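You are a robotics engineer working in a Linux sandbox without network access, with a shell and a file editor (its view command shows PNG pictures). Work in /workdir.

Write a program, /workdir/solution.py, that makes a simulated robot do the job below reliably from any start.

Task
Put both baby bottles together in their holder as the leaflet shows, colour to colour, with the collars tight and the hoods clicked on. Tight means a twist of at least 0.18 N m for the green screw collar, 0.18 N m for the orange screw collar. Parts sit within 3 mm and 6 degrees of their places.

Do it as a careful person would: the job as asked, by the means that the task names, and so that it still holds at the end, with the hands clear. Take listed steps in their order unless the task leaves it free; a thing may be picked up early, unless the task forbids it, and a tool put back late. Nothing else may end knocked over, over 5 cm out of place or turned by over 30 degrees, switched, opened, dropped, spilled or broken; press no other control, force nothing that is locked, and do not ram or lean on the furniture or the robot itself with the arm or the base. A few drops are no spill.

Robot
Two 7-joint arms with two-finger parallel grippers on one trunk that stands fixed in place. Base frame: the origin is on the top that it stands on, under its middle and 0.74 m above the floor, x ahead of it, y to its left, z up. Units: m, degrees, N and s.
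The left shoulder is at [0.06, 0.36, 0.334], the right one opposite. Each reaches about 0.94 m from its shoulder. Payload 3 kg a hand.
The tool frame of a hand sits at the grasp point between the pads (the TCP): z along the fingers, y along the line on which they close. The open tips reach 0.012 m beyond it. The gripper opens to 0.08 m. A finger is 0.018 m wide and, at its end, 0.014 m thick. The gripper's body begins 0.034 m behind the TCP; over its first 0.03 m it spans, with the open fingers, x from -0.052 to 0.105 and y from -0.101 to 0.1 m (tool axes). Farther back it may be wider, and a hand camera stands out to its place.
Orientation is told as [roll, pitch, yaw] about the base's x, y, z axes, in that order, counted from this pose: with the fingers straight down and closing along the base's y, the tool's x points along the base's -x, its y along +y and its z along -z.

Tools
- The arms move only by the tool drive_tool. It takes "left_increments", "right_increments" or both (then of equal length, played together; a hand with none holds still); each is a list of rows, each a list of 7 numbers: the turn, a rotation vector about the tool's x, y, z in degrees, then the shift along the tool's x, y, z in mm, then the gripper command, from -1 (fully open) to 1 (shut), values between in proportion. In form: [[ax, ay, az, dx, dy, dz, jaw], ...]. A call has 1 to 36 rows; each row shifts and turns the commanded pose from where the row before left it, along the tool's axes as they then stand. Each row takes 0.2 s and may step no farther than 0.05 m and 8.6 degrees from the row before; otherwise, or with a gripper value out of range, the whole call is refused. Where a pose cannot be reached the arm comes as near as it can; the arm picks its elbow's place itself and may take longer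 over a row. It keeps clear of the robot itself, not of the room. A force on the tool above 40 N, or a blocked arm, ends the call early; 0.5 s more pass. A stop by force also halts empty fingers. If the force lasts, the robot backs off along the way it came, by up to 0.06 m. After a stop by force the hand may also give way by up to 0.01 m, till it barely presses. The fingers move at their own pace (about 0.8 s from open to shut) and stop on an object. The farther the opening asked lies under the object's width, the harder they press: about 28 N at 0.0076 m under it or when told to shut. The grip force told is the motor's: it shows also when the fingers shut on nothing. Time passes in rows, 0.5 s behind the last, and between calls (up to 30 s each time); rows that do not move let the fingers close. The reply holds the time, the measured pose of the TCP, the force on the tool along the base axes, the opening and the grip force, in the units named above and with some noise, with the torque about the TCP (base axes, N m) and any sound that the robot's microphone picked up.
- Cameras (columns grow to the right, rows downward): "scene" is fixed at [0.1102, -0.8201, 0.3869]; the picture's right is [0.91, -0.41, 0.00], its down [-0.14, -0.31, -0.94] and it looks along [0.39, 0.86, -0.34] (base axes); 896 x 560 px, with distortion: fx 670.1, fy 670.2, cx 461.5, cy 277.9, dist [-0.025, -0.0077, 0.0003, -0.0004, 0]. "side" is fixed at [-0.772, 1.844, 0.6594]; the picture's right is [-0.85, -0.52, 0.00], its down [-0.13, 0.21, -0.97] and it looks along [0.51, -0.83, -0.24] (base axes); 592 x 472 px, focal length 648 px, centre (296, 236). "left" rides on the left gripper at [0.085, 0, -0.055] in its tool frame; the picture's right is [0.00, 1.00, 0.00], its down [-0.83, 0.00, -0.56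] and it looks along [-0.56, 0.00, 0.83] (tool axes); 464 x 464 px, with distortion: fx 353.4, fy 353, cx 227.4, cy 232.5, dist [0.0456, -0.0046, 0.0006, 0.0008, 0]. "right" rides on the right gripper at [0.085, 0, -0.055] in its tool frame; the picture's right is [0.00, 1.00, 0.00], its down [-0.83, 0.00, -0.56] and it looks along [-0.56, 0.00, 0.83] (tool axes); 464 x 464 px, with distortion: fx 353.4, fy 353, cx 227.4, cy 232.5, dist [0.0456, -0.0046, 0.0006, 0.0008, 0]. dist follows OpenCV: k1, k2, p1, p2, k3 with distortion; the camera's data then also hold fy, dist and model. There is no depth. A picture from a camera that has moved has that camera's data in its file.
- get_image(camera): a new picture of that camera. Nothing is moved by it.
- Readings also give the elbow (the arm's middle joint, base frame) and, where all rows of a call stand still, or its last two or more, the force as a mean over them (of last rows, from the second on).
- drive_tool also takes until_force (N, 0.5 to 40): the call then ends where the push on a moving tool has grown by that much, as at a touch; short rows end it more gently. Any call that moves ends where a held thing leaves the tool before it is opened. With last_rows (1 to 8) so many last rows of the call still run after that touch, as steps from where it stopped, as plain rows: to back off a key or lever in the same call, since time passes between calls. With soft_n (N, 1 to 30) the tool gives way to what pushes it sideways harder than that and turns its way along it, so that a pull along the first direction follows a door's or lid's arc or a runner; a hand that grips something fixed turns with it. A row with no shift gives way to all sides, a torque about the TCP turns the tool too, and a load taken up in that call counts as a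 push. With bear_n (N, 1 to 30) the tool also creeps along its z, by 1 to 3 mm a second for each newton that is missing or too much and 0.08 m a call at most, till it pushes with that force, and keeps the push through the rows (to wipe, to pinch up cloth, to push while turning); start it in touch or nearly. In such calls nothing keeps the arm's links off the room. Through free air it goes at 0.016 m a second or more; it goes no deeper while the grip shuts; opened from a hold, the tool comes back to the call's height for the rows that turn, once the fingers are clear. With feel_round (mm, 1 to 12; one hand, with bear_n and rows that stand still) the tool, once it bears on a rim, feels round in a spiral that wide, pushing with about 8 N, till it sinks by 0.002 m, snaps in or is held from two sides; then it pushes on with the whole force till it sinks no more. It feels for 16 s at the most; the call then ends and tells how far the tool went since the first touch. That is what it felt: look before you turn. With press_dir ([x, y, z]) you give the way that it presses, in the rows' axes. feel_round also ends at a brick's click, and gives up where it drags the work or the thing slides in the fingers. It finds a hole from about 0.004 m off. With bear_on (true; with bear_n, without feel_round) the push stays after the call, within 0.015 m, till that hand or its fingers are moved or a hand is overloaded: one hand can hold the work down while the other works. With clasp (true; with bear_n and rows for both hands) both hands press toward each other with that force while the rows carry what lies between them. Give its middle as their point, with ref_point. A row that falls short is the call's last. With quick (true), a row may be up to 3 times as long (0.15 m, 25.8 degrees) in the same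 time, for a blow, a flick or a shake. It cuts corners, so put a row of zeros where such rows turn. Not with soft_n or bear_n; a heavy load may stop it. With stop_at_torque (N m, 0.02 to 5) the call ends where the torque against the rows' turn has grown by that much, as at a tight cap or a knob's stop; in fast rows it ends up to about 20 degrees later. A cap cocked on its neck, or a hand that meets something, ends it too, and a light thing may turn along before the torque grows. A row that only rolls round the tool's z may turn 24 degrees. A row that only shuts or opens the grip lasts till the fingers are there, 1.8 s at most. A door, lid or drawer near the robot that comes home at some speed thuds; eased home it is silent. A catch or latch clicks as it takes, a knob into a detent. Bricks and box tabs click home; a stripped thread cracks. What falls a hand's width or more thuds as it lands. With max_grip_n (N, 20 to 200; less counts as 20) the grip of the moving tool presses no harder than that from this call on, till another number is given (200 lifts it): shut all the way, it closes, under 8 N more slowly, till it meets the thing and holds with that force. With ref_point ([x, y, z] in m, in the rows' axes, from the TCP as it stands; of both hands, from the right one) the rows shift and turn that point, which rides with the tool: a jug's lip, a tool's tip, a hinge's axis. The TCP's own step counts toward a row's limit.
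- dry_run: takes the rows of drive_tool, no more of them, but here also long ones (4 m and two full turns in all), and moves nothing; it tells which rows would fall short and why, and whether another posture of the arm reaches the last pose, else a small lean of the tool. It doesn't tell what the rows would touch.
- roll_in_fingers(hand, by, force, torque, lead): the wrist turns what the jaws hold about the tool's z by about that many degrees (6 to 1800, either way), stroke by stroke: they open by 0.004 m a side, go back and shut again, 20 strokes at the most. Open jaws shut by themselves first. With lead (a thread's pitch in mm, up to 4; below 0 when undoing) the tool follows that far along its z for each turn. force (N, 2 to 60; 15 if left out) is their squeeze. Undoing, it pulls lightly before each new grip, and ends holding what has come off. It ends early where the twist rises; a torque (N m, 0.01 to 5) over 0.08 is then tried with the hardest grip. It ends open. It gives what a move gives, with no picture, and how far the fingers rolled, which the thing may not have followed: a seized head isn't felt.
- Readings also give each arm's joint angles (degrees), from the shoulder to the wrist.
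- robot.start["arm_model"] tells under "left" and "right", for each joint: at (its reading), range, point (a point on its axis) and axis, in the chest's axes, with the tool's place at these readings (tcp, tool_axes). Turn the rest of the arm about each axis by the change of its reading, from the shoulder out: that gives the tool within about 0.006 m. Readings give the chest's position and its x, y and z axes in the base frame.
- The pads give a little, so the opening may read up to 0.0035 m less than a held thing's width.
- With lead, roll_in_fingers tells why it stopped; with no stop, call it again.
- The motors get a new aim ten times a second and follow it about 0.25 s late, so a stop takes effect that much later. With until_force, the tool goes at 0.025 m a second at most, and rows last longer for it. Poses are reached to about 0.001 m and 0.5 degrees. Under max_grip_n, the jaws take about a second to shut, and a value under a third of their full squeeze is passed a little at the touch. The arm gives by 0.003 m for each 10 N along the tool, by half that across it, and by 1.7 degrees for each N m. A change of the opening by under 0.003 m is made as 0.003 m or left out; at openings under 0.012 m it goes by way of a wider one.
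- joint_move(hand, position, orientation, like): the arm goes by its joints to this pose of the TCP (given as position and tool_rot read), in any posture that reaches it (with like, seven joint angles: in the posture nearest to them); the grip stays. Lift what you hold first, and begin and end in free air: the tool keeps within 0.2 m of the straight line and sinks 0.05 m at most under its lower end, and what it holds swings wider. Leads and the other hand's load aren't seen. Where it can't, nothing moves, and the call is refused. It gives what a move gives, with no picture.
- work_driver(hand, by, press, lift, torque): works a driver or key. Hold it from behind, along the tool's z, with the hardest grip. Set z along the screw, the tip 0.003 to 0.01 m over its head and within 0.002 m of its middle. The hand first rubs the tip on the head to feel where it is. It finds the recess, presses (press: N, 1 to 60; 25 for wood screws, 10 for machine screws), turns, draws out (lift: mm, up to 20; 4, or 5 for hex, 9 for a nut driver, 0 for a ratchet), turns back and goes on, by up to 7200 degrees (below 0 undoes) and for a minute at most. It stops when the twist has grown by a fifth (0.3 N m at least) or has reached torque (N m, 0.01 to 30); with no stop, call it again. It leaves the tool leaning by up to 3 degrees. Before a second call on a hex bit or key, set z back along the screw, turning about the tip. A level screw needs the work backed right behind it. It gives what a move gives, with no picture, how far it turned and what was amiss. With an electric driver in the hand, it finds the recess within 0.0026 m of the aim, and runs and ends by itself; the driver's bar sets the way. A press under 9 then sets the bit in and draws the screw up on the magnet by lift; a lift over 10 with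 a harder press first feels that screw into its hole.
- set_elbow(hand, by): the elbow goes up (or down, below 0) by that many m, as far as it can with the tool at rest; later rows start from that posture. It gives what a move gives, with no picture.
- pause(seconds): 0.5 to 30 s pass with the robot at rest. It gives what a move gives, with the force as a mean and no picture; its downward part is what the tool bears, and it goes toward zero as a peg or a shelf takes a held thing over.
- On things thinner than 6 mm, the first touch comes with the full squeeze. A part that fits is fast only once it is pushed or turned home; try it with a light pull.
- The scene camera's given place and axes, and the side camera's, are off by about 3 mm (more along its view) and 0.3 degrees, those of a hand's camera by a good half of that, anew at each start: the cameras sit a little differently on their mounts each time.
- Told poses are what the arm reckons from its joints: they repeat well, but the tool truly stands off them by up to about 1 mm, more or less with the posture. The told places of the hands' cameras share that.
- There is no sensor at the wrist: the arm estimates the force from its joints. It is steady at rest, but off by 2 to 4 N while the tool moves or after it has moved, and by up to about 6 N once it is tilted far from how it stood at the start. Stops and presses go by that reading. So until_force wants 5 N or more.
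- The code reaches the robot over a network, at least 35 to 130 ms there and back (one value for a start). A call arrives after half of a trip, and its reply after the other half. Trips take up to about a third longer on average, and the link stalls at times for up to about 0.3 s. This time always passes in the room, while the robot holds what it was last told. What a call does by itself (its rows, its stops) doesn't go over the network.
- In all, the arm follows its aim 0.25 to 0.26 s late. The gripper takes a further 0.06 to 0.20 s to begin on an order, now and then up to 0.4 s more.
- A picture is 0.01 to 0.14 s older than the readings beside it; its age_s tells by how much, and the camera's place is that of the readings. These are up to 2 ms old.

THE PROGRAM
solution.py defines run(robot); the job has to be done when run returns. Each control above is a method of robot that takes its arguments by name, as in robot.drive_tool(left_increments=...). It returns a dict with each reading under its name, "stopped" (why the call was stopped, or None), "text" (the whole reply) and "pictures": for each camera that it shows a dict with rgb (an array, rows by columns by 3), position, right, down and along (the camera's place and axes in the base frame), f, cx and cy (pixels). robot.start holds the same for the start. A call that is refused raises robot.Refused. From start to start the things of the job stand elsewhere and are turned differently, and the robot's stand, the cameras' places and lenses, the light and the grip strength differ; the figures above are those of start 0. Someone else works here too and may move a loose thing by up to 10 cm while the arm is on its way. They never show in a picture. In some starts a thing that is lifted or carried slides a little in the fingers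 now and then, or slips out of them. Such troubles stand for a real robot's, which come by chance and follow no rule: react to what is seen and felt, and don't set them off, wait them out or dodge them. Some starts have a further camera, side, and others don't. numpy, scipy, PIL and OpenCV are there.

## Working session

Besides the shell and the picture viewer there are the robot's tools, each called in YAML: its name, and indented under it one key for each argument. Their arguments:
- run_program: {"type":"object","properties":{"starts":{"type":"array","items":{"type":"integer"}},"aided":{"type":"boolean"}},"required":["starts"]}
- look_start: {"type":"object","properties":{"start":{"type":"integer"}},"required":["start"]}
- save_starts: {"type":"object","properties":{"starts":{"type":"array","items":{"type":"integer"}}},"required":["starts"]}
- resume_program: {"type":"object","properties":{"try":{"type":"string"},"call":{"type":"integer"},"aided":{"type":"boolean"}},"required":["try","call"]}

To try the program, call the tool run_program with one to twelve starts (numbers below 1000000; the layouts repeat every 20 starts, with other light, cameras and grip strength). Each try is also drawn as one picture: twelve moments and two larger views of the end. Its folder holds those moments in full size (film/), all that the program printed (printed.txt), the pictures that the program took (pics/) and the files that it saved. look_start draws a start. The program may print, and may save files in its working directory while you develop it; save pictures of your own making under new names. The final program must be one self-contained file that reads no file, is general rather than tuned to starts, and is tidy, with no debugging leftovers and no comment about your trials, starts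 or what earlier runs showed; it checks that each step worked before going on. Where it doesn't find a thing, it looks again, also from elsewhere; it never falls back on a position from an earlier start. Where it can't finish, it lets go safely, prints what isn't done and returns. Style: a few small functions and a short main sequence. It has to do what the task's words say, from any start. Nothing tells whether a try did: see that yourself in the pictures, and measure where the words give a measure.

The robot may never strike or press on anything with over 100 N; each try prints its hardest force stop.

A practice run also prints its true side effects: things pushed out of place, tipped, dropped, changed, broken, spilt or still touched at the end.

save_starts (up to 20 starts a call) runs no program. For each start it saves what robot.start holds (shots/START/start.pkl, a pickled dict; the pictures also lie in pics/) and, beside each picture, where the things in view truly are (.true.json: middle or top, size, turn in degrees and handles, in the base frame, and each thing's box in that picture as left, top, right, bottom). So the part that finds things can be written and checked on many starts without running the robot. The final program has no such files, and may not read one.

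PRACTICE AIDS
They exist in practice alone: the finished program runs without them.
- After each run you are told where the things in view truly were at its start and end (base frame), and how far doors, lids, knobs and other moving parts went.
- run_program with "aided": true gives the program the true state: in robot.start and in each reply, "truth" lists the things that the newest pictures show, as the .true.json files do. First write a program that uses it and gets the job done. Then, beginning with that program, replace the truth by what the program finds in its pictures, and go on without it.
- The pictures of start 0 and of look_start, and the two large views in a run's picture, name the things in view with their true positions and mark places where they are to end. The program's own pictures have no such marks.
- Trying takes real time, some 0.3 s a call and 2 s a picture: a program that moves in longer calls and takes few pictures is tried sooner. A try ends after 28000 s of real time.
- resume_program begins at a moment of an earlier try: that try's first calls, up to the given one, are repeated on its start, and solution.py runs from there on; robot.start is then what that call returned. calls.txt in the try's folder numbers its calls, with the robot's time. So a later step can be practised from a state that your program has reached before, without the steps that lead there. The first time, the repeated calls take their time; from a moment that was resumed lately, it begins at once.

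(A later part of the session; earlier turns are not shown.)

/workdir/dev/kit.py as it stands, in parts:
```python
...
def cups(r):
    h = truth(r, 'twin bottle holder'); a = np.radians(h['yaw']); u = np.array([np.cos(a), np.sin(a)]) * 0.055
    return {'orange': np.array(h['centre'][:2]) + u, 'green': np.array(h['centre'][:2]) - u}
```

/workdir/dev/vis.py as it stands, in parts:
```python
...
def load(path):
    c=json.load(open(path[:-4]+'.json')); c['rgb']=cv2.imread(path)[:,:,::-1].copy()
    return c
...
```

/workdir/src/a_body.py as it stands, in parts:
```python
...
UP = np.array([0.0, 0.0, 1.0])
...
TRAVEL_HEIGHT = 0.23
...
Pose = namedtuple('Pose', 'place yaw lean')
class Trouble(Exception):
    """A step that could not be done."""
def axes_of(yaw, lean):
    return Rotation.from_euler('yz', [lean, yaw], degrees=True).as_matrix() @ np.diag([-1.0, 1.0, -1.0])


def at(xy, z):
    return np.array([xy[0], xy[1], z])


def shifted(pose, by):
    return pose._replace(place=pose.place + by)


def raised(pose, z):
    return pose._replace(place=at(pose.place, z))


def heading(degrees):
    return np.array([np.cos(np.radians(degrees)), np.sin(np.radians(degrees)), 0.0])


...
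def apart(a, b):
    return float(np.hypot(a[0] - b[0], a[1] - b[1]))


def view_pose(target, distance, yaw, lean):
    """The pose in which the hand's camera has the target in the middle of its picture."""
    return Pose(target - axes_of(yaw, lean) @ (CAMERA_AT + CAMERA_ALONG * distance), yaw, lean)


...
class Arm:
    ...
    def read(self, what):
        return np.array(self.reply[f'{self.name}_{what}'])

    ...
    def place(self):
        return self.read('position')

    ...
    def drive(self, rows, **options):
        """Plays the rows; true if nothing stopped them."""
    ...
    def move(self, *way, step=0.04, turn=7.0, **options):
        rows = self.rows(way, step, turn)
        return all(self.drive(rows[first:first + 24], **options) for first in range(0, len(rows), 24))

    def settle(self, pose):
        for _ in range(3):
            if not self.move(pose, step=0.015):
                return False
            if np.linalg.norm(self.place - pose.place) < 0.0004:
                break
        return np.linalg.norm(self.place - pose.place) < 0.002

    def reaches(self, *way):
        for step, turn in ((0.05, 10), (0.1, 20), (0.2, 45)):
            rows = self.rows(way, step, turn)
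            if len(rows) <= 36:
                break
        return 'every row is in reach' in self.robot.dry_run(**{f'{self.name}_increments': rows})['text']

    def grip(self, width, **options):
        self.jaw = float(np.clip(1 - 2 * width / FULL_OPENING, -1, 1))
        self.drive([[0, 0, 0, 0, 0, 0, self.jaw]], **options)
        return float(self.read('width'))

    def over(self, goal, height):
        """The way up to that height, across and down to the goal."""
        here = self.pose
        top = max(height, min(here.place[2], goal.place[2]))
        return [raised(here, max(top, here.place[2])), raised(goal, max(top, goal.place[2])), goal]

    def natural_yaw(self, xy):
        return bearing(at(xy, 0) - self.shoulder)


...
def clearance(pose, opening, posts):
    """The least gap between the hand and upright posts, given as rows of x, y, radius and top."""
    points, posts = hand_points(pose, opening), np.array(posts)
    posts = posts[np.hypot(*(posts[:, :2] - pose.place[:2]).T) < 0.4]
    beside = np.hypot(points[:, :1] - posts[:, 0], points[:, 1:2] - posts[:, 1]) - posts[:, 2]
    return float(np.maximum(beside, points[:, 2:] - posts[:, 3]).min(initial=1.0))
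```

```bash
cd /workdir/src && cat > c_job0.py <<'E'
# ---------------------------------------------------------------- the parts

# outline: radius and height above the foot (mm); grasp: height of the grasp point above the foot;
# opening, squeeze, width: the jaws before, as asked and as found on the part; rest: the foot's height when let go.
Kind = namedtuple('Kind', 'outline grasp opening squeeze width rest')
KINDS = {
    'bottle': Kind([(26, 0), (26, 88), (18, 102), (18, 116)], 0.086, 0.072, 0.0, 0.051, 0.009),
    'tube': Kind([(4, 0), (4, 68.5), (15.7, 82.5), (19, 88.5), (19, 90.5), (6.75, 90.5), (6.75, 104)], 0.1045, 0.036, 0.0, 0.013, 0.037),
    'ring': Kind([(19, 0), (19, 4.5)], 0.0095, 0.056, 0.0, 0.0373, 0.1305),
    'teat': Kind([(19, 0), (19, 2), (13.5, 2), (13.5, 16), (5.5, 28), (5.5, 35), (2, 38)], 0.018, 0.05, 0.022, 0.023, 0.132),
    'collar': Kind([(26, 0), (26, 15), (24, 15), (22.5, 25)], 0.021, 0.07, 0.0, 0.051, 0.1195),
    'hood': Kind([(27, 0), (27, 24), (24, 37), (16.5, 49)], 0.024, 0.072, 0.051, 0.0537, 0.1285),
}
SEATS = {'bottle': 0.009, 'tube': 0.037, 'ring': 0.1275, 'teat': 0.132, 'collar': 0.112, 'hood': 0.1275}
COLOURS = {'green': 'left', 'orange': 'right'}


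def posts_of(kind, foot):
    return [(foot[0], foot[1], r / 1000, foot[2] + h / 1000) for r, h in KINDS[kind].outline]


class Job:
    def __init__(self, robot):
        self.robot = robot
        self.arms = {name: Arm(robot, name) for name in ('left', 'right')}
        self.loose, self.fitted, self.cups, self.fixtures = {}, {c: [] for c in COLOURS}, {}, [(0, 0, 0.06, 1.0)]

    def other(self, arm):
        return self.arms['left' if arm.name == 'right' else 'right']

    def posts(self, but_part=None, but_stack=None):
        posts = list(self.fixtures)
        for (colour, kind), foot in self.loose.items():
            if (colour, kind) != but_part:
                posts += posts_of(kind, foot)
        for colour, xy in self.cups.items():
            if colour != but_stack:
                posts.append((*xy, 0.031, 0.038))
                for kind in self.fitted[colour]:
                    posts += posts_of(kind, at(xy, SEATS[kind]))
        return posts

    def top(self, colour):
        return max([0.038] + [SEATS[k] + KINDS[k].outline[-1][1] / 1000 for k in self.fitted[colour]])


def park(arm):
    goal = Pose(np.array([0.36, arm.side * 0.48, 0.3]), 0.0, 20.0)
    if apart(arm.place, goal.place) > 0.02:
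        arm.move(*arm.over(goal, TRAVEL_HEIGHT))


def best_pose(arm, place, leans, opening, posts, way, wanted=0.015):
    """The pose at that place, nearest to the arm's natural one, that is clear and in reach."""
    natural, options = arm.natural_yaw(place), []
    for lean in leans:
        for turn in range(-100, 101, 10):
            pose = Pose(place, natural + turn, lean)
            if apart(place - axes_of(pose.yaw, lean)[:, 2] * 0.19, arm.shoulder) > 0.262:
                gap = clearance(pose, opening, posts)
                options.append((abs(turn) / 100 + lean / 50 + 300 * max(0, wanted - gap), gap, pose))
    for _, gap, pose in sorted(options, key=lambda option: option[0])[:25]:
        if gap > 0.001 and arm.reaches(*way(pose)):
            return pose
    raise Trouble('no clear way for the hand')


def fetch(job, arm, part):
    kind = KINDS[part[1]]
    height = kind.outline[-1][1] / 1000
    for attempt in range(6):
        foot = job.loose[part]
        hover = lambda pose: raised(pose, max(foot[2] + height + 0.045, 0.09))
        pose = best_pose(arm, foot + UP * kind.grasp, (0, 30, 45), kind.opening, job.posts(part),
                         lambda pose: arm.over(hover(pose), 0.18) + [pose])
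        arm.jaw = 1 - kind.opening / 0.04
        arm.move(*arm.over(hover(pose), 0.18 if attempt == 0 else 0))
        job.loose[part] = see_part(job, arm, part, 'hover')
        if apart(foot, job.loose[part]) > 0.004:
            continue
        foot = job.loose[part]
        arm.settle(pose._replace(place=foot + UP * (height + 0.022)))
        job.loose[part] = see_part(job, arm, part, 'low')
        if apart(foot, job.loose[part]) > 0.002:
            continue
        foot = job.loose[part]
        pose = pose._replace(place=foot + UP * kind.grasp)
        if not arm.move(pose, step=0.01, until_force=10):
            note('grasp descent stopped', arm.place, pose)
            arm.move(hover(pose))
            continue
        width = arm.grip(kind.squeeze)
        note('gripped', part, 'w', width, 'F', arm.read('grip_force'), 'yaw', round(pose.yaw), 'lean', pose.lean)
        if abs(width - kind.width) < 0.004:
            del job.loose[part]
            return
        arm.grip(kind.opening)
        arm.move(hover(pose))
    raise Trouble('cannot pick up')


def mount(job, arm, part):
    colour, name = part
    kind, lean = KINDS[name], round(arm.pose.lean / 15) * 15
    foot = max(job.top(colour) + 0.03, max(map(job.top, COLOURS)) + 0.015, 0.11)
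    peek = lambda pose: shifted(raised(pose, foot + kind.grasp), heading(pose.yaw) * 0.05)
    pose = best_pose(arm, at(job.cups[colour], kind.rest + kind.grasp), [lean], kind.opening, job.posts(but_stack=colour),
                     lambda pose: arm.over(peek(pose), 0) + [raised(pose, foot + kind.grasp), pose])
    here = arm.pose
    ok = arm.move(shifted(here, UP * 0.05), step=0.015)
    see_held(job, arm, part, 'lifted')
    ok = ok and arm.move(raised(here, peek(pose).place[2]), peek(pose), step=0.025)
    if not ok:
        note('carry stopped', arm.reply['stopped'])
        debug_drop(job, arm)
        raise Trouble('dropped')
    offset = see_held(job, arm, part, 'peek')
    job.cups[colour] = see_stack(job, arm, colour)
    aim = lambda z: pose._replace(place=at(job.cups[colour], z) - offset)
    ok = arm.move(aim(foot), step=0.02) and arm.settle(aim(job.top(colour) + 0.006))
    if not ok:
        note('align stopped', arm.reply['stopped'])
        debug_drop(job, arm)
        raise Trouble('dropped')
    arm.move(aim(kind.rest - 0.0005), step=0.005, until_force=9)
    note('placed', part, 'high by', round((arm.place[2] + offset[2] - kind.rest) * 1000, 1), 'yaw', round(pose.yaw), arm.read('ft_force'), str(arm.reply['stopped'])[:40])
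    arm.grip(kind.opening)
    job.fitted[colour].append(name)
    arm.move(raised(arm.pose, job.top(colour) + 0.04), step=0.02)
    job.cups[colour] = see_stack(job, arm, colour, 'after')


def plan_hold(job, colour):
    xy, posts, options = job.cups[colour], job.posts(but_stack=colour), []
    for arm in job.arms.values():
        for turn in range(65, 181, 5):
            yaw = -arm.side * turn
            pose = Pose(at(xy, 0.09) - axes_of(yaw, -65)[:, 2] * 0.007, yaw, -65)
            back = shifted(pose, -heading(yaw) * 0.02)
            gap = min(clearance(pose, 0.075, posts), clearance(back, 0.075, posts))
            if gap > 0.002:
                options.append((abs(turn - 105) / 20000 - min(gap, 0.02), arm, [Pose(at(xy, 0.28), yaw, 0), raised(back, 0.27), back, pose]))
    for _, arm, way in sorted(options, key=lambda option: option[0]):
        if arm.reaches(*way):
            return arm, way
    raise Trouble('no hold')


def screw(job, colour):
    for arm in job.arms.values():
        park(arm)
    holder, way = plan_hold(job, colour)
    turner = job.other(holder)
    holder.jaw = 1 - 0.075 / 0.04
    holder.move(*way[:2])
    holder.move(shifted(way[2], UP * 0.1))
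    ok = holder.move(way[2], step=0.01, until_force=12) and holder.move(way[3], step=0.005, until_force=12)
    note('hold', holder.name, way[3].yaw, ok, holder.grip(0), holder.read('joint angles'))
    middle = way[3].yaw + 180 * holder.side
    turner.jaw = 1 - 0.064 / 0.04
    turner.move(*turner.over(Pose(at(job.cups[colour], 0.21), middle + 33, 0), 0.26))
    xy = see_stack(job, turner, colour, 'screw')
    start = Pose(at(xy, 0.141), middle + 33, 0)
    turner.settle(raised(start, 0.185))
    ok = turner.move(start, step=0.005, until_force=12)
    note('turner', ok, turner.place)
    for stroke in range(26):
        width = turner.grip(0)
        t0, h0 = turner.read('torque')[2], turner.reply[holder.name + '_torque'][2]
        turner.drive([[0, 0, 6, 0, 0, 0.08, 1]] * 11, stop_at_torque=0.35)
        stopped = turner.reply['stopped']
        t1, h1 = turner.read('torque')[2], turner.reply[holder.name + '_torque'][2]
        turned = start.yaw - turner.pose.yaw
        note('stroke', stroke, 'w', width, 'turned', round(turned), 'T %.2f %.2f  H %.2f %.2f' % (t0, t1, h0, h1), 'Fz', turner.read('ft_force')[2], 'z', turner.place[2], str(stopped)[:30], debug_collar(turner, colour))
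        turner.grip(0.064)
        if stopped and t1 - t0 > 0.3 and width < 0.049:
            break
        turner.move(start, turn=8)
    turner.move(raised(turner.pose, 0.22), step=0.02)
    park(turner)
    holder.grip(0.075)
    holder.move(way[2], step=0.01)
    holder.move(way[1], step=0.03)
    holder.move(way[0])
    holder.move(Pose(way[0].place, holder.natural_yaw(xy), 0))
    job.cups[colour] = see_stack(job, holder, colour, 'screwed')
    park(holder)


def click(job, arm, colour):
    xy = job.cups[colour]
    pose = best_pose(arm, at(xy, 0.187), [0], 0, job.posts(but_stack=colour), lambda pose: [raised(pose, 0.23), pose])
    arm.jaw = 1
    arm.move(raised(pose, 0.23))
    arm.settle(raised(pose, 0.197))
    arm.move(raised(pose, 0.184), step=0.002, until_force=6)
    z0 = arm.place[2]
    for push in range(8):
        arm.drive([[0, 0, 0, 0, 0, 0.5, 1]] * 2)
        note('push', arm.place[2], arm.read('ft_force')[2], arm.reply.get('heard'))
        if arm.reply.get('heard') or arm.read('ft_force')[2] > 32:
            break
    arm.move(raised(pose, 0.23))
    arm.grip(0.08)
    see_stack(job, arm, colour, 'clicked')


def run(robot):
    robot = Spy(robot)
    job = Job(robot)
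    try:
        survey(job)
        for name in KINDS:
            for colour, hand in COLOURS.items():
                arm = job.arms[hand]
                fetch(job, arm, (colour, name))
                mount(job, arm, (colour, name))
                if name == 'collar':
                    screw(job, colour)
                if name == 'hood':
                    click(job, arm, colour)
                park(arm)
    except Trouble as trouble:
        print('TROUBLE', trouble)
    finally:
        robot.close()
E
cat > spy.py <<'E'

# ================================================================ practice only
import pickle as _pickle
NAMES = {'bottle': 'baby bottle', 'tube': 'vent tube', 'ring': 'vent ring', 'teat': 'bottle teat', 'collar': 'screw collar', 'hood': 'teat hood'}
_SPY = []


def note(*what):
    spy = _SPY[0]
    print('%d t%.0f' % (spy.calls, spy.t), *[np.round(w, 4) if isinstance(w, np.ndarray) else w for w in what])


def _kind(t):
    n = t['name']
    for k, v in NAMES.items():
        if n.endswith(v):
            return k
    return 'holder' if 'holder' in n else n.split()[0] + 'tray' if 'tray' in n else None


class Spy:
    def __init__(self, robot):
        self._r, self.start, self.Refused = robot, robot.start, robot.Refused
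        self.calls, self.t, self.last, self.log, self.label, self.known, self.rel = 0, 0, robot.start, [], None, {}, {}
        self.truth = []
        _SPY[:] = [self]
        self.track(robot.start)

    def __getattr__(self, name):
        def call(**kw):
            r = getattr(self._r, name)(**kw)
            self.calls += 1
            if 'left_position' in r:
                self.last, self.t = r, r['t']
            if r.get('stopped') and 'torque' not in r['stopped'][:60]:
                print('%d   stop:' % self.calls, r['stopped'][:90])
            if r.get('heard'):
                print('%d   heard:' % self.calls, r['heard'])
            self.track(r)
            if name == 'get_image':
                pic = r['pictures'][kw['camera']]
                self.log.append(dict(call=self.calls, label=self.label, camera=kw['camera'], pic={k: v for k, v in pic.items() if k != 'rgb'},
                                     truth={k: dict(v) for k, v in self.known.items()}, seen=list(self.seen),
                                     arm={k: v for k, v in self.last.items() if k.startswith(('left', 'right'))}))
            return r
        return call

    def track(self, r):
        self.seen = []
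        for t in r.get('truth', []):
            k = _kind(t)
            if k is None:
                if 'leaflet' in t['name']:
                    self.known['leaflet'] = t
                continue
            if k in NAMES:
                colour = t['name'].split()[0]
                if colour not in COLOURS:
                    olds = [(np.linalg.norm(np.subtract(self.known[c, k]['centre'], t['centre'])), c) for c in COLOURS if (c, k) in self.known]
                    colour = 'green' if t['centre'][1] > 0.03 else 'orange'
                    if len(olds) == 2 or (olds and (colour, k) in self.known):
                        colour = min(olds)[1]
                        for c, hand in COLOURS.items():
                            if self.rel.get(hand, (None,))[0] == (c, k) and np.linalg.norm(np.subtract(self.last[hand + '_position'], t['centre'])) < 0.08:
                                colour = c
                key = (colour, k)
            else:
                key = k
            old = self.known.get(key)
            self.known[key] = t
            self.seen.append(key)
            held = None
            for hand in ('left', 'right'):
                p = np.array(self.last[hand + '_position'])
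                if k in NAMES and self.last[hand + '_grip_force'] > 3 and self.last[hand + '_width'] > 0.003 and apart(p, t['centre']) < 0.02 and abs(p[2] - t['centre'][2]) < 0.07 and (self.rel.get(hand, (key,))[0] == key):
                    held = hand
                    A = Rotation.from_euler('xyz', self.last[hand + '_tool_rot'], degrees=True).as_matrix() @ axes_of(0, 0)
                    rel = A.T @ (np.array(t['centre']) - p) * 1000
                    was = self.rel.get(hand)
                    if was is None or np.linalg.norm(rel - was[1]) > 1.6 or abs(t['tilt'] - was[2]) > 2:
                        if was is not None:
                            print('%d   SLID' % self.calls, key, np.round(rel - was[1], 1), 'tilt', t['tilt'], 'z', p[2])
                        self.rel[hand] = (key, rel, t['tilt'])
            if not held and old and (np.linalg.norm(np.subtract(old['centre'], t['centre'])) > 0.0025 or abs(old['tilt'] - t['tilt']) > 3):
                near = min(np.linalg.norm(np.subtract(self.last[h + '_position'], old['centre'])) for h in ('left', 'right'))
                print('%d   moved' % self.calls, key, old['centre'], '->', t['centre'], 'tilt', t['tilt'], 'hand at %.3f' % near)
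        for hand in ('left', 'right'):
            if self.last[hand + '_grip_force'] < 3:
                self.rel.pop(hand, None)

    def close(self):
        _pickle.dump(self.log, open('log.pkl', 'wb'))
        if self.known:
            self.get_image(camera='scene')
            for c in COLOURS:
                cup = true_cup(c)
                print(c, [(k, round(apart(self.known[c, k]['centre'], cup) * 1000), round((true_foot((c, k))[2] - SEATS[k]) * 1000, 1), self.known[c, k]['tilt']) for k in NAMES if (c, k) in self.known])


def true_foot(part):
    t = _SPY[0].known[part]
    return at(t['centre'], t['centre'][2] - KINDS[part[1]].outline[-1][1] / 2000)


def true_cup(colour):
    h = _SPY[0].known['holder']
    return (np.array(h['centre']) + heading(h['yaw']) * (0.055 if colour == 'orange' else -0.055))[:2]


def debug_drop(job, arm):
    job.robot.label = ('drop',)
    job.robot.get_image(camera=arm.name)
    job.robot.pause(seconds=2)
    job.robot.get_image(camera='scene')
    job.robot.get_image(camera=arm.name)


def debug_collar(arm, colour):
    k = _SPY[0].known
    if (colour, 'collar') not in k:
        return ''
    return k[colour, 'collar']['centre'][2], (k[colour, 'collar']['yaw'] - k[colour, 'bottle']['yaw']) % 360, k[colour, 'collar']['tilt']
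E
cat > aided0.py <<'E'


def snap(job, arm, *label):
    job.robot.label = label
    job.robot.get_image(camera=arm.name)


def see_part(job, arm, part, tag):
    snap(job, arm, tag, part)
    return true_foot(part)


def see_held(job, arm, part, tag):
    snap(job, arm, tag, part)
    return true_foot(part) - arm.place


def see_stack(job, arm, colour, tag=None):
    if tag:
        snap(job, arm, tag, (colour, job.fitted[colour][-1]))
    if not job.fitted[colour]:
        return true_cup(colour)
    return true_foot((colour, 'bottle'))[:2]


def survey(job):
    for arm in job.arms.values():
        arm.move(raised(arm.pose, max(arm.place[2], 0.31)))
        arm.move(*arm.over(view_pose(np.array([0.37, arm.side * 0.35, 0]), 0.42, 0, 30), 0.31))
        snap(job, arm, 'tray')
    for arm in job.arms.values():
        park(job.other(arm))
        arm.move(view_pose(np.array([0.36, 0.02, 0]), 0.42, 0, 30))
        snap(job, arm, 'middle')
        h = at(job.robot.known['holder']['centre'], 0.038)
        for turn in (-90, 0, 90):
            arm.move(Pose(at(h, 0.2), arm.natural_yaw(h) + turn, 0))
            snap(job, arm, 'calib')
        park(arm)
    k = job.robot.known
    for c in COLOURS:
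        job.cups[c] = true_cup(c)
        for name in KINDS:
            job.loose[c, name] = true_foot((c, name))
        job.fixtures += [(*job.loose[c, 'tube'][:2], 0.009, 0.044), (*job.loose[c, 'ring'][:2], 0.007, 0.0175)]
    lx, ly = k['leaflet']['centre'][:2]
    job.fixtures += [(lx - 0.1 + 0.72 * z + 0.02, ly + dy, 0.02, z + 0.02) for dy in np.arange(-0.2, 0.21, 0.02) for z in np.arange(0, 0.26, 0.02)]
E
cat a_body.py c_job0.py spy.py aided0.py > ../solution.py; python3 -c "import ast;ast.parse(open('../solution.py').read())"
```

```text
(no output)
```

run_program:
  starts: [1]
  aided: true

```text
start 1: the program ran to its end; ended at 848 s after 578 calls; force stops 0; side effects: none; picture: runs/020_start1/film.png
truly, at the start (base frame, m): twin bottle holder middle [0.31, 0.009, 0.019], turned 95.0 degrees; green baby bottle middle [0.414, 0.449, 0.062], turned -89.0 degrees; blue vent tube middle [0.416, 0.364, 0.056], turned -89.0 degrees; white vent ring middle [0.418, 0.279, 0.015], turned -89.0 degrees; baby bottle teat middle [0.303, 0.276, 0.023], turned -89.0 degrees; orange baby bottle middle [0.425, -0.421, 0.062], turned -89.0 degrees; blue vent tube middle [0.424, -0.336, 0.056], turned -89.0 degrees; white vent ring middle [0.422, -0.251, 0.015], turned -89.0 degrees; baby bottle teat middle [0.307, -0.253, 0.023], turned -89.0 degrees; green screw collar middle [0.301, 0.361, 0.017], turned -89.0 degrees; green teat hood middle [0.299, 0.446, 0.029], turned -89.0 degrees; orange screw collar middle [0.309, -0.338, 0.017], turned -89.0 degrees; orange teat hood middle [0.31, -0.423, 0.029], turned -89.0 degrees; baby bottle leaflet middle [0.625, 0.0, 0.133], turned -90.0 degrees; second bottle tray middle [0.364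, -0.337, 0.022], turned -89.0 degrees; teal t-shirt middle [0.613, -0.411, 0.032], its own corners (two of the hem, then the upper outer ends) [[0.534, -0.415, 0.001], [0.606, -0.407, 0.001], [0.662, -0.509, 0.001], [0.558, -0.334, 0.001]], the middle of its top edge [0.697, -0.433, 0.005], 21% lying open
truly, at the end (base frame, m): twin bottle holder middle [0.308, 0.009, 0.019], turned 98.0 degrees; green baby bottle middle [0.316, -0.047, 0.067], turned 167.0 degrees; blue vent tube middle [0.316, -0.047, 0.089], turned -160.0 degrees; white vent ring middle [0.316, -0.047, 0.13], turned -128.0 degrees; baby bottle teat middle [0.315, -0.047, 0.151], turned -131.0 degrees; orange baby bottle middle [0.302, 0.064, 0.067], turned 8.0 degrees; blue vent tube middle [0.301, 0.064, 0.089], turned -37.0 degrees; white vent ring middle [0.301, 0.064, 0.13], turned -71.0 degrees; baby bottle teat middle [0.302, 0.064, 0.151], turned -104.0 degrees; green screw collar middle [0.316, -0.047, 0.125], turned 34.0 degrees; green teat hood middle [0.316, -0.047, 0.153], turned -167.0 degrees; orange screw collar middle [0.302, 0.064, 0.125], turned 57.0 degrees; orange teat hood middle [0.302, 0.064, 0.152], turned -15.0 degrees; first bottle tray middle [0.356, 0.363, 0.022], turned -89.0 degrees; second bottle tray middle [0.364, -0.337, 0.022], turned -89.0 degrees; teal t-shirt middle [0.613, -0.411, 0.032], its own corners (two of the hem, then the upper outer ends) [[0.534, -0.415, 0.001], [0.606, -0.407, 0.001], [0.662, -0.509, 0.001], [0.558, -0.334, 0.001]], the middle of its top edge [0.697, -0.433, 0.005], 21% lying open
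0.15  H -0.06 0.39 Fz 1.7 z 0.1412 stopped in row 2 (right hand): (0.125, 49.0, 0)
470 t719 stroke 21 w 0.0458 turned 2 T 0.16 -0.25  H -0.12 0.30 Fz 1.4 z 0.1408 stopped in row 2 (right hand): (0.125, 49.0, 0)
474 t724 stroke 22 w 0.0458 turned 1 T 0.15 -0.16  H -0.13 0.23 Fz 1.8 z 0.1409 stopped in row 2 (right hand): (0.125, 49.0, 1)
478 t728 stroke 23 w 0.0458 turned 1 T 0.37 0.02  H -0.22 0.18 Fz 2.4 z 0.1407 stopped in row 2 (right hand): (0.125, 49.0, 1)
482 t732 stroke 24 w 0.0457 turned 1 T 0.11 0.04  H 0.06 0.10 Fz 2.0 z 0.1415 stopped in row 2 (right hand): (0.125, 49.0, 1)
486 t737 stroke 25 w 0.0457 turned 1 T 0.28 0.09  H -0.12 0.06 Fz 1.5 z 0.1414 stopped in row 2 (right hand): (0.125, 49.0, 1)
491   moved ('orange', 'tube') [0.302, 0.066, 0.089] -> [0.3, 0.064, 0.089] tilt 0 hand at 0.008
491   moved ('orange', 'ring') [0.303, 0.067, 0.13] -> [0.301, 0.064, 0.13] tilt 0 hand at 0.038
491   moved ('orange', 'teat') [0.303, 0.067, 0.151] -> [0.301, 0.064, 0.151] tilt 0 hand at 0.059
491   moved ('orange', 'collar') [0.303, 0.067, 0.125] -> [0.301, 0.064, 0.125] tilt 0 hand at 0.033
505 t764 gripped ('green', 'hood') w 0.0539 F 18.0 yaw 20 lean 30
516 t779 placed ('green', 'hood') high by -0.5 yaw -58 [-0.2 -0.8 -0.9] None
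525   stop: stopped in row 7 (left hand): the force on the tool changed by as much as was asked; the c
526 t789 push 0.1902 2.0 None
527 t790 push 0.1899 4.0 None
528 t791 push 0.1896 6.4 None
529 t792 push 0.1896 8.8 None
530 t793 push 0.1895 10.8 None
531 t794 push 0.1894 12.9 None
532 t795 push 0.1894 15.3 None
533 t796 push 0.1893 17.7 None
546 t810 gripped ('orange', 'hood') w 0.0535 F 18.0 yaw -14 lean 30
557 t825 placed ('orange', 'hood') high by 0.0 yaw 60 [-0.4 -1.6  4.5] None
566   stop: stopped in row 6 (right hand): the force on the tool changed by as much as was asked; the 
567 t835 push 0.1903 3.4 None
568 t836 push 0.1899 5.5 None
569 t837 push 0.1898 9.6 None
570 t838 push 0.1898 9.7 None
571 t839 push 0.1897 13.0 None
572 t840 push 0.1895 17.0 None
573   heard: snap
573 t841 push 0.1885 18.8 snap
green [('bottle', 2, np.float64(0.0), 0), ('tube', 2, np.float64(0.0), 0), ('ring', 2, np.float64(0.3), 0), ('teat', 2, np.float64(0.0), 0), ('collar', 2, np.float64(0.5), 0), ('hood', 2, np.float64(1.0), 0)]
orange [('bottle', 2, np.float64(0.0), 0), ('tube', 1, np.float64(0.0), 0), ('ring', 1, np.float64(0.3), 0), ('teat', 2, np.float64(0.0), 0), ('collar', 2, np.float64(0.5), 0), ('hood', 2, np.float64(0.0), 0)]
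```

```bash
cd /workdir; grep -v push runs/020_start1/printed.txt | cut -c1-150 | head -95; ls runs/020_start1
```

```text
34 t52 gripped ('green', 'bottle') w 0.0506 F 36.3 yaw 34 lean 0
43 t65 placed ('green', 'bottle') high by -0.2 yaw -58 [ 0.7 -0.8 -1.6] None
55 t81 gripped ('orange', 'bottle') w 0.0511 F 37.2 yaw -40 lean 0
66 t96 placed ('orange', 'bottle') high by -0.1 yaw 60 [0.7 0.  2.6] None
79 t110 gripped ('green', 'tube') w 0.012 F 36.7 yaw 1 lean 0
87 t124 placed ('green', 'tube') high by -0.5 yaw -58 [0.9 1.2 2.1] None
98 t136 gripped ('orange', 'tube') w 0.0118 F 37.2 yaw 4 lean 0
108 t152 placed ('orange', 'tube') high by -0.2 yaw 60 [0.1 0.  5.7] None
119 t166 gripped ('green', 'ring') w 0.0373 F 37.2 yaw -33 lean 0
128 t177 placed ('green', 'ring') high by 0.3 yaw -58 [-0.6  1.3 -0.8] None
129   moved ('green', 'ring') [0.314, -0.046, 0.133] -> [0.314, -0.046, 0.13] tilt 0 hand at 0.007
141 t193 gripped ('orange', 'ring') w 0.0371 F 36.6 yaw 37 lean 0
149 t203 placed ('orange', 'ring') high by 0.6 yaw 60 [0.6 1.1 2.6] None
150   moved ('orange', 'ring') [0.304, 0.065, 0.133] -> [0.304, 0.065, 0.13] tilt 0 hand at 0.006
162 t218 gripped ('green', 'teat') w 0.0233 F 3.0 yaw -29 lean 30
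172 t230 placed ('green', 'teat') high by -0.2 yaw -58 [ 1.6  0.1 -1.2] None
185 t246 gripped ('orange', 'teat') w 0.0232 F 4.3 yaw 33 lean 0
195 t258 placed ('orange', 'teat') high by 0.1 yaw 60 [-1.   0.3  3.7] None
208 t274 gripped ('green', 'collar') w 0.0508 F 36.7 yaw -40 lean 30
219   stop: stopped in row 12 (left hand): the force on the tool changed by as much as was asked; the 
219 t289 placed ('green', 'collar') high by -0.0 yaw -58 [-0.4  0.3  0.6] stopped in row 12 (left hand): the force
230 t311 hold right 105 True 0.0508 [   0.4   16.9   28.4  153.4   96.1   55.  -168.6]
236 t320 turner True [ 0.3151 -0.0464  0.1411]
237   moved ('orange', 'teat') [0.305, 0.065, 0.151] -> [0.302, 0.071, 0.155] tilt 16 hand at 0.112
238 t325 stroke 0 w 0.0508 turned 66 T -0.10 0.05  H 0.28 0.27 Fz -1.1 z 0.1406 None (0.132, 8.0, 0)
242 t333 stroke 1 w 0.0506 turned 66 T -0.19 0.05  H 0.40 0.34 Fz 1.2 z 0.1396 None (0.131, 302.0, 0)
246 t342 stroke 2 w 0.0505 turned 66 T -0.18 -0.09  H 0.11 0.28 Fz -0.9 z 0.1404 None (0.131, 236.0, 0)
250 t350 stroke 3 w 0.0504 turned 66 T -0.12 -0.01  H 0.34 0.22 Fz 0.2 z 0.1406 None (0.13, 170.0, 0)
253   moved ('orange', 'teat') [0.302, 0.069, 0.155] -> [0.305, 0.064, 0.151] tilt 0 hand at 0.116
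254 t359 stroke 4 w 0.0503 turned 66 T -0.19 -0.05  H 0.32 0.21 Fz 0.8 z 0.1402 None (0.13, 104.0, 0)
255   moved ('green', 'ring') [0.316, -0.044, 0.13] -> [0.314, -0.046, 0.13] tilt 0 hand at 0.011
255   moved ('green', 'teat') [0.316, -0.044, 0.151] -> [0.314, -0.046, 0.151] tilt 0 hand at 0.011
257   moved ('green', 'ring') [0.314, -0.046, 0.13] -> [0.316, -0.044, 0.13] tilt 0 hand at 0.011
257   moved ('green', 'teat') [0.314, -0.046, 0.151] -> [0.316, -0.044, 0.151] tilt 0 hand at 0.011
258 t368 stroke 5 w 0.0502 turned 66 T -0.20 -0.04  H 0.06 0.19 Fz 0.4 z 0.1403 None (0.129, 37.0, 1)
259   moved ('green', 'tube') [0.317, -0.045, 0.089] -> [0.315, -0.047, 0.089] tilt 0 hand at 0.009
259   moved ('green', 'ring') [0.317, -0.044, 0.13] -> [0.315, -0.046, 0.13] tilt 0 hand at 0.011
259   moved ('green', 'teat') [0.317, -0.044, 0.151] -> [0.315, -0.046, 0.151] tilt 0 hand at 0.012
259   moved ('green', 'collar') [0.317, -0.045, 0.129] -> [0.314, -0.046, 0.129] tilt 0 hand at 0.012
261   moved ('green', 'ring') [0.315, -0.046, 0.13] -> [0.317, -0.044, 0.13] tilt 1 hand at 0.011
261   moved ('green', 'teat') [0.315, -0.046, 0.151] -> [0.317, -0.043, 0.151] tilt 1 hand at 0.011
261   moved ('green', 'collar') [0.314, -0.046, 0.129] -> [0.316, -0.044, 0.129] tilt 1 hand at 0.012
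262 t378 stroke 6 w 0.05 turned 66 T -0.22 -0.07  H 0.18 0.19 Fz -0.6 z 0.1398 None (0.129, 332.0, 1)
263   moved ('green', 'ring') [0.317, -0.044, 0.13] -> [0.315, -0.046, 0.13] tilt 0 hand at 0.010
263   moved ('green', 'teat') [0.317, -0.044, 0.151] -> [0.315, -0.046, 0.151] tilt 0 hand at 0.012
263   moved ('green', 'collar') [0.317, -0.044, 0.129] -> [0.314, -0.046, 0.129] tilt 0 hand at 0.011
265   moved ('green', 'ring') [0.315, -0.046, 0.13] -> [0.317, -0.044, 0.13] tilt 1 hand at 0.011
265   moved ('green', 'teat') [0.315, -0.046, 0.151] -> [0.317, -0.044, 0.151] tilt 1 hand at 0.011
265   moved ('green', 'collar') [0.314, -0.046, 0.129] -> [0.316, -0.044, 0.129] tilt 1 hand at 0.012
266   SLID ('green', 'tube') [ 1.5  0.6 -0.5] tilt 1 z 0.14
266 t388 stroke 7 w 0.0504 turned 66 T -0.09 0.09  H 0.31 0.22 Fz 0.8 z 0.14 None (0.128, 269.0, 1)
267   moved ('green', 'collar') [0.317, -0.045, 0.128] -> [0.314, -0.046, 0.128] tilt 0 hand at 0.012
270   SLID ('green', 'tube') [ 1.6  0.2 -0.5] tilt 1 z 0.1396
270 t396 stroke 8 w 0.0504 turned 66 T -0.15 -0.14  H 0.42 0.22 Fz 0.5 z 0.1396 None (0.128, 202.0, 1)
271   moved ('green', 'ring') [0.317, -0.044, 0.13] -> [0.315, -0.046, 0.13] tilt 0 hand at 0.010
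273   moved ('green', 'ring') [0.315, -0.046, 0.13] -> [0.317, -0.044, 0.13] tilt 1 hand at 0.010
274 t407 stroke 9 w 0.0504 turned 66 T -0.21 -0.05  H 0.39 0.31 Fz 1.3 z 0.1397 None (0.127, 134.0, 1)
278   SLID ('green', 'tube') [ 0.6  0.9 -1.2] tilt 0 z 0.1399
278 t416 stroke 10 w 0.05 turned 66 T -0.16 -0.30  H 0.16 0.22 Fz 1.7 z 0.1399 None (0.126, 62.0, 1)
279   moved ('green', 'teat') [0.317, -0.044, 0.151] -> [0.315, -0.046, 0.151] tilt 0 hand at 0.011
282 t425 stroke 11 w 0.0458 turned 67 T -0.06 -0.19  H 0.26 0.36 Fz 2.9 z 0.141 None (0.126, 354.0, 1)
283   moved ('green', 'ring') [0.316, -0.045, 0.13] -> [0.313, -0.047, 0.13] tilt 0 hand at 0.011
283   moved ('green', 'teat') [0.316, -0.045, 0.151] -> [0.313, -0.047, 0.151] tilt 0 hand at 0.011
285   moved ('green', 'ring') [0.313, -0.047, 0.13] -> [0.317, -0.045, 0.13] tilt 1 hand at 0.010
285   moved ('green', 'teat') [0.314, -0.047, 0.151] -> [0.317, -0.045, 0.151] tilt 1 hand at 0.012
285   moved ('green', 'collar') [0.314, -0.046, 0.126] -> [0.317, -0.045, 0.126] tilt 1 hand at 0.014
286 t434 stroke 12 w 0.05 turned 66 T -0.10 -0.24  H 0.35 0.37 Fz -0.2 z 0.1385 None (0.125, 287.0, 0)
289   moved ('green', 'ring') [0.314, -0.047, 0.13] -> [0.316, -0.045, 0.13] tilt 0 hand at 0.011
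289   moved ('green', 'teat') [0.314, -0.047, 0.151] -> [0.316, -0.045, 0.151] tilt 0 hand at 0.011
290 t443 stroke 13 w 0.0458 turned 54 T -0.01 -0.22  H 0.09 0.33 Fz 0.2 z 0.1403 stopped in row 11 (left hand): (0.125, 232.0, 1)
294 t448 stroke 14 w 0.0461 turned 2 T -0.20 -0.67  H 0.24 0.76 Fz 0.5 z 0.1406 stopped in row 2 (left hand):  (0.125, 232.0, 0)
298 t453 stroke 15 w 0.0461 turned 2 T -0.29 -0.45  H 0.47 0.65 Fz -0.4 z 0.1408 stopped in row 2 (left hand):  (0.125, 232.0, 0)
302 t457 stroke 16 w 0.0461 turned 2 T -0.37 -0.66  H 0.50 0.87 Fz 0.1 z 0.1409 stopped in row 2 (left hand):  (0.125, 229.0, 0)
306 t461 stroke 17 w 0.0462 turned 2 T -0.11 -0.57  H 0.24 0.89 Fz 0.5 z 0.1406 stopped in row 2 (left hand):  (0.125, 231.0, 0)
310 t466 stroke 18 w 0.0461 turned 2 T 0.03 -0.42  H 0.28 0.57 Fz -0.1 z 0.1408 stopped in row 2 (left hand):  (0.125, 231.0, 0)
314 t470 stroke 19 w 0.0462 turned 2 T -0.23 -0.48  H 0.32 0.75 Fz -0.9 z 0.1416 stopped in row 2 (left hand):  (0.125, 231.0, 0)
318 t475 stroke 20 w 0.0461 turned 1 T -0.29 -0.64  H 0.42 0.90 Fz 0.0 z 0.1408 stopped in row 2 (left hand):  (0.125, 229.0, 0)
322 t479 stroke 21 w 0.0458 turned 1 T -0.21 -0.29  H 0.48 0.52 Fz -1.1 z 0.1406 stopped in row 2 (left hand):  (0.125, 229.0, 0)
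326 t483 stroke 22 w 0.0458 turned 2 T -0.29 -0.60  H 0.46 0.76 Fz -1.6 z 0.1407 stopped in row 2 (left hand):  (0.125, 228.0, 0)
330 t488 stroke 23 w 0.0458 turned 1 T -0.16 -0.61  H 0.13 0.71 Fz -2.2 z 0.1407 stopped in row 2 (left hand):  (0.125, 227.0, 0)
334 t492 stroke 24 w 0.0456 turned 2 T -0.09 -0.27  H 0.31 0.53 Fz -1.8 z 0.1407 stopped in row 2 (left hand):  (0.125, 226.0, 0)
338 t496 stroke 25 w 0.0455 turned 2 T 0.18 -0.47  H 0.19 0.60 Fz -1.5 z 0.1408 stopped in row 2 (left hand):  (0.125, 226.0, 0)
343   moved ('green', 'ring') [0.318, -0.047, 0.13] -> [0.315, -0.045, 0.13] tilt 1 hand at 0.037
343   moved ('green', 'teat') [0.318, -0.047, 0.151] -> [0.315, -0.045, 0.151] tilt 1 hand at 0.058
343   moved ('green', 'collar') [0.318, -0.047, 0.125] -> [0.316, -0.045, 0.125] tilt 1 hand at 0.033
357 t524 gripped ('orange', 'collar') w 0.0509 F 37.6 yaw 45 lean 30
367   stop: stopped in row 12 (right hand): the force on the tool changed by as much as was asked; the
367 t538 placed ('orange', 'collar') high by 0.8 yaw 60 [ 0.6 -0.4  3.1] stopped in row 12 (right hand): the forc
378 t560 hold left -105 True 0.0511 [ 125.5  -55.5 -107.1  158.5   64.9   14.  -159. ]
384 t569 turner True [0.3049 0.0649 0.1413]
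386 t574 stroke 0 w 0.0508 turned 66 T 0.24 0.17  H -0.07 0.01 Fz 1.5 z 0.1406 None (0.132, 209.0, 0)
390 t583 stroke 1 w 0.0508 turned 49 T 0.08 0.25  H -0.13 -0.12 Fz 1.5 z 0.1404 stopped in row 10 (right hand) (0.131, 159.0, 0)
394 t590 stroke 2 w 0.0505 turned 66 T 0.35 0.17  H -0.16 -0.15 Fz 1.3 z 0.1402 None (0.131, 93.0, 0)
398 t598 stroke 3 w 0.0506 turned 66 T 0.47 0.38  H -0.07 -0.02 Fz 5.4 z 0.1403 None (0.13, 27.0, 0)
402   SLID ('orange', 'tube') [ 1.2 -1.  -0.4] tilt 0 z 0.14
calls.txt
film
film.png
log.pkl
pics
printed.txt
solution.py
```

View /workdir/runs/020_start1/film.png

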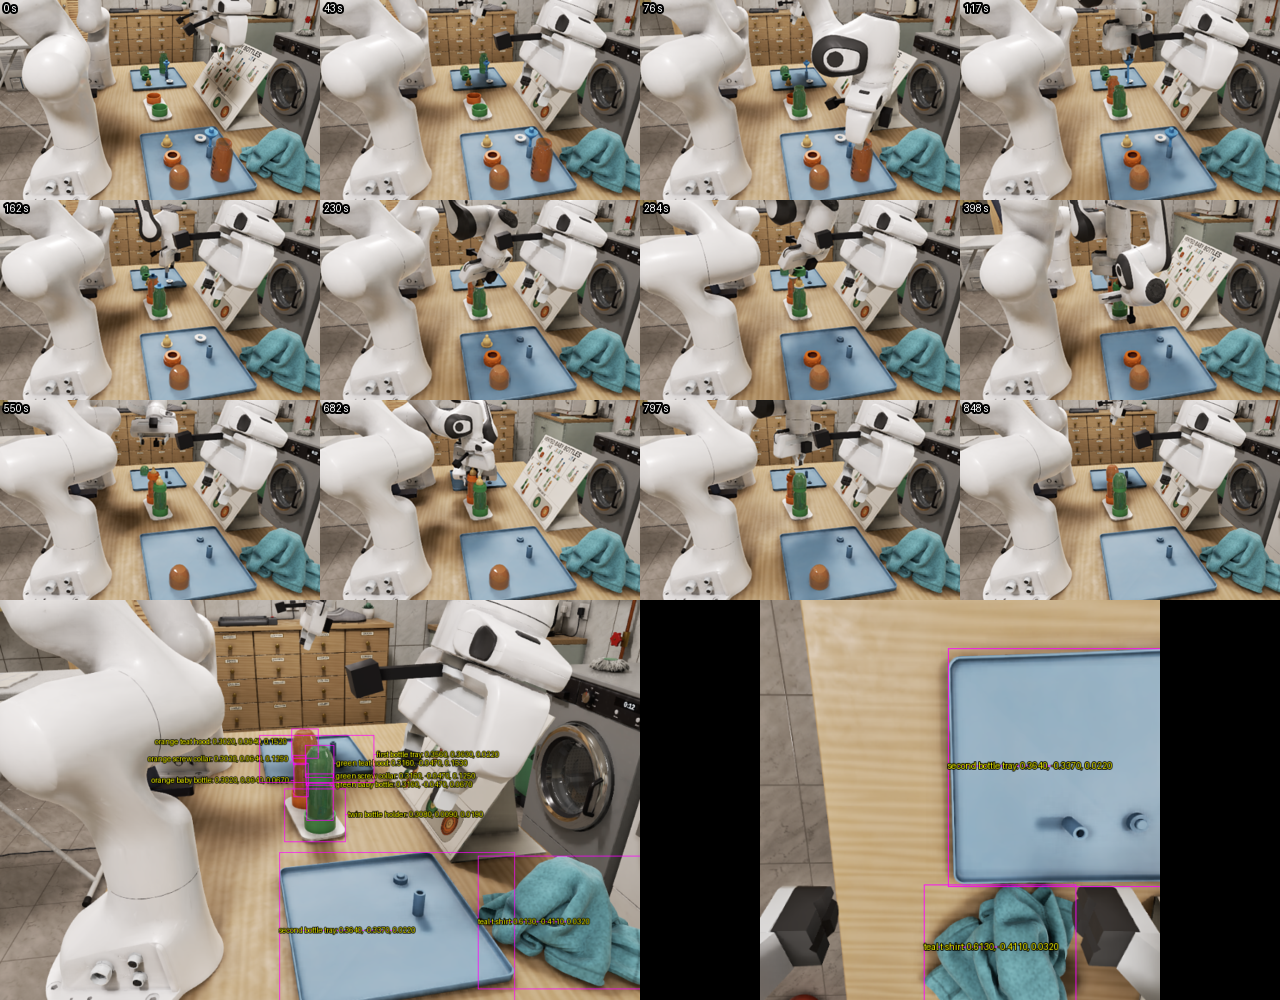

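```bash
cd /workdir; ls -l --time-style=full-iso runs/020_start1 runs/020_start1/pics | awk '{print $7,$9}' | sed -n '2,14p;$p'; head -c 600 runs/020_start1/calls.txt; cat > dev/data.py <<'E'
import pickle,glob,sys,cv2,numpy as np,os
sys.path.insert(0,'/workdir/src')
from scipy.spatial.transform import Rotation
def run_dir(r): return sorted(glob.glob(f'/workdir/runs/{r}*'))[-1]
def entries(r):
    d=run_dir(r); log=pickle.load(open(d+'/log.pkl','rb'))
    files=[f for f in sorted(glob.glob(d+'/pics/*.png'),key=lambda f:int(os.path.basename(f).split('_')[0])) if not os.path.basename(f).startswith('000')]
    by={int(os.path.basename(f).split('_')[0]):f for f in files}
    for e in log:
        e['file']=by.get(e['call']); e['run']=os.path.basename(d)
    return [e for e in log if e['file']]
def pic(e):
    p=dict(e['pic']); p['rgb']=cv2.imread(e['file'])[:,:,::-1].copy(); return p
def tool(e,hand=None):
    hand=hand or e['camera']
    return np.array(e['arm'][hand+'_position']),Rotation.from_euler('xyz',e['arm'][hand+'_tool_rot'],degrees=True).as_matrix()@np.diag([-1.,1,-1])
E
cd dev; python3 - <<'E'
from data import *
E=entries('020'); print(len(E), E[0]['pic'])
for e in E:
    if e['label'][0] in('lifted','peek'):
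        p,A=tool(e); t=e['truth'][e['label'][1]]
        cam=A.T@(np.array(e['pic']['position'])-p)
        print(e['label'],np.round(A.T@(np.array(t['centre'])-p)*1000,1),t['tilt'],'cam',np.round(cam*1000,1))
E
```

```text
 
00:00:00.000000000 calls.txt
23:43:16.761981746 film
00:00:00.000000000 film.png
23:42:52.565980725 log.pkl
23:42:53.553457982 pics
23:42:53.565980768 printed.txt
23:05:21.601081391 solution.py
 
 
 
00:00:00.000000000 000_left.json
00:00:00.000000000 000_left.png
00:00:00.000000000 632_scene.png
1 0.8 s drive_tool
2 3.0 s drive_tool
3 3.0 s get_image
4 3.8 s drive_tool
5 5.8 s drive_tool
6 5.8 s get_image
7 7.6 s drive_tool
8 10.0 s drive_tool
9 10.1 s get_image
10 15.1 s drive_tool
11 15.1 s get_image
12 18.3 s drive_tool
13 18.4 s get_image
14 21.7 s drive_tool
15 21.8 s get_image
16 25.3 s drive_tool
17 28.6 s drive_tool
18 28.7 s get_image
19 30.7 s drive_tool
20 30.8 s get_image
21 34.0 s drive_tool
22 34.0 s get_image
23 37.2 s drive_tool
24 37.3 s get_image
25 42.7 s drive_tool
26 42.8 s dry_run
27 45.0 s drive_tool
28 45.1 s get_image
29 46.1 s drive_tool
30 46.9 s drive_tool
18 {'position': array([0.3403, 0.3496, 0.419 ]), 'right': array([-0.0027,  1.    , -0.004 ]), 'down': array([0.997 , 0.003 , 0.0769]), 'along': array([ 0.0769, -0.0038, -0.997 ]), 'f': 353.4, 'cx': 227.4, 'cy': 232.5, 'fy': 353.0, 'dist': array([ 0.0456, -0.0046,  0.0006,  0.0008,  0.    ]), 'model': 'radial', 'age_s': 0.132}
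('peek', ('orange', 'bottle')) [ 0.3  0.2 27.7] 0 cam [ 84.5  -0.4 -54.7]
('peek', ('green', 'tube')) [-0.2  0.2 52.9] 1 cam [ 85.6   0.9 -54.6]
('lifted', ('green', 'ring')) [0.  0.  6.5] 0 cam [ 85.6   0.2 -54.1]
('peek', ('green', 'ring')) [ 0.  -0.1  6.7] 0 cam [ 85.4  -0.2 -54.1]
('peek', ('orange', 'ring')) [-0.8  0.3  6.7] 0 cam [ 84.6  -0.  -54.9]
('lifted', ('green', 'teat')) [ 1.5 -0.4 -0.4] 0 cam [ 85.2   0.2 -54. ]
('lifted', ('orange', 'teat')) [-1.1 -0.5 -1.3] 0 cam [ 84.6   0.  -54.6]
('peek', ('green', 'collar')) [-4.6  0.4  7.8] 1 cam [ 85.2   0.5 -54.2]
('peek', ('orange', 'hood')) [-0.9  0.7 -0.9] 0 cam [ 84.4  -0.  -54.9]
```

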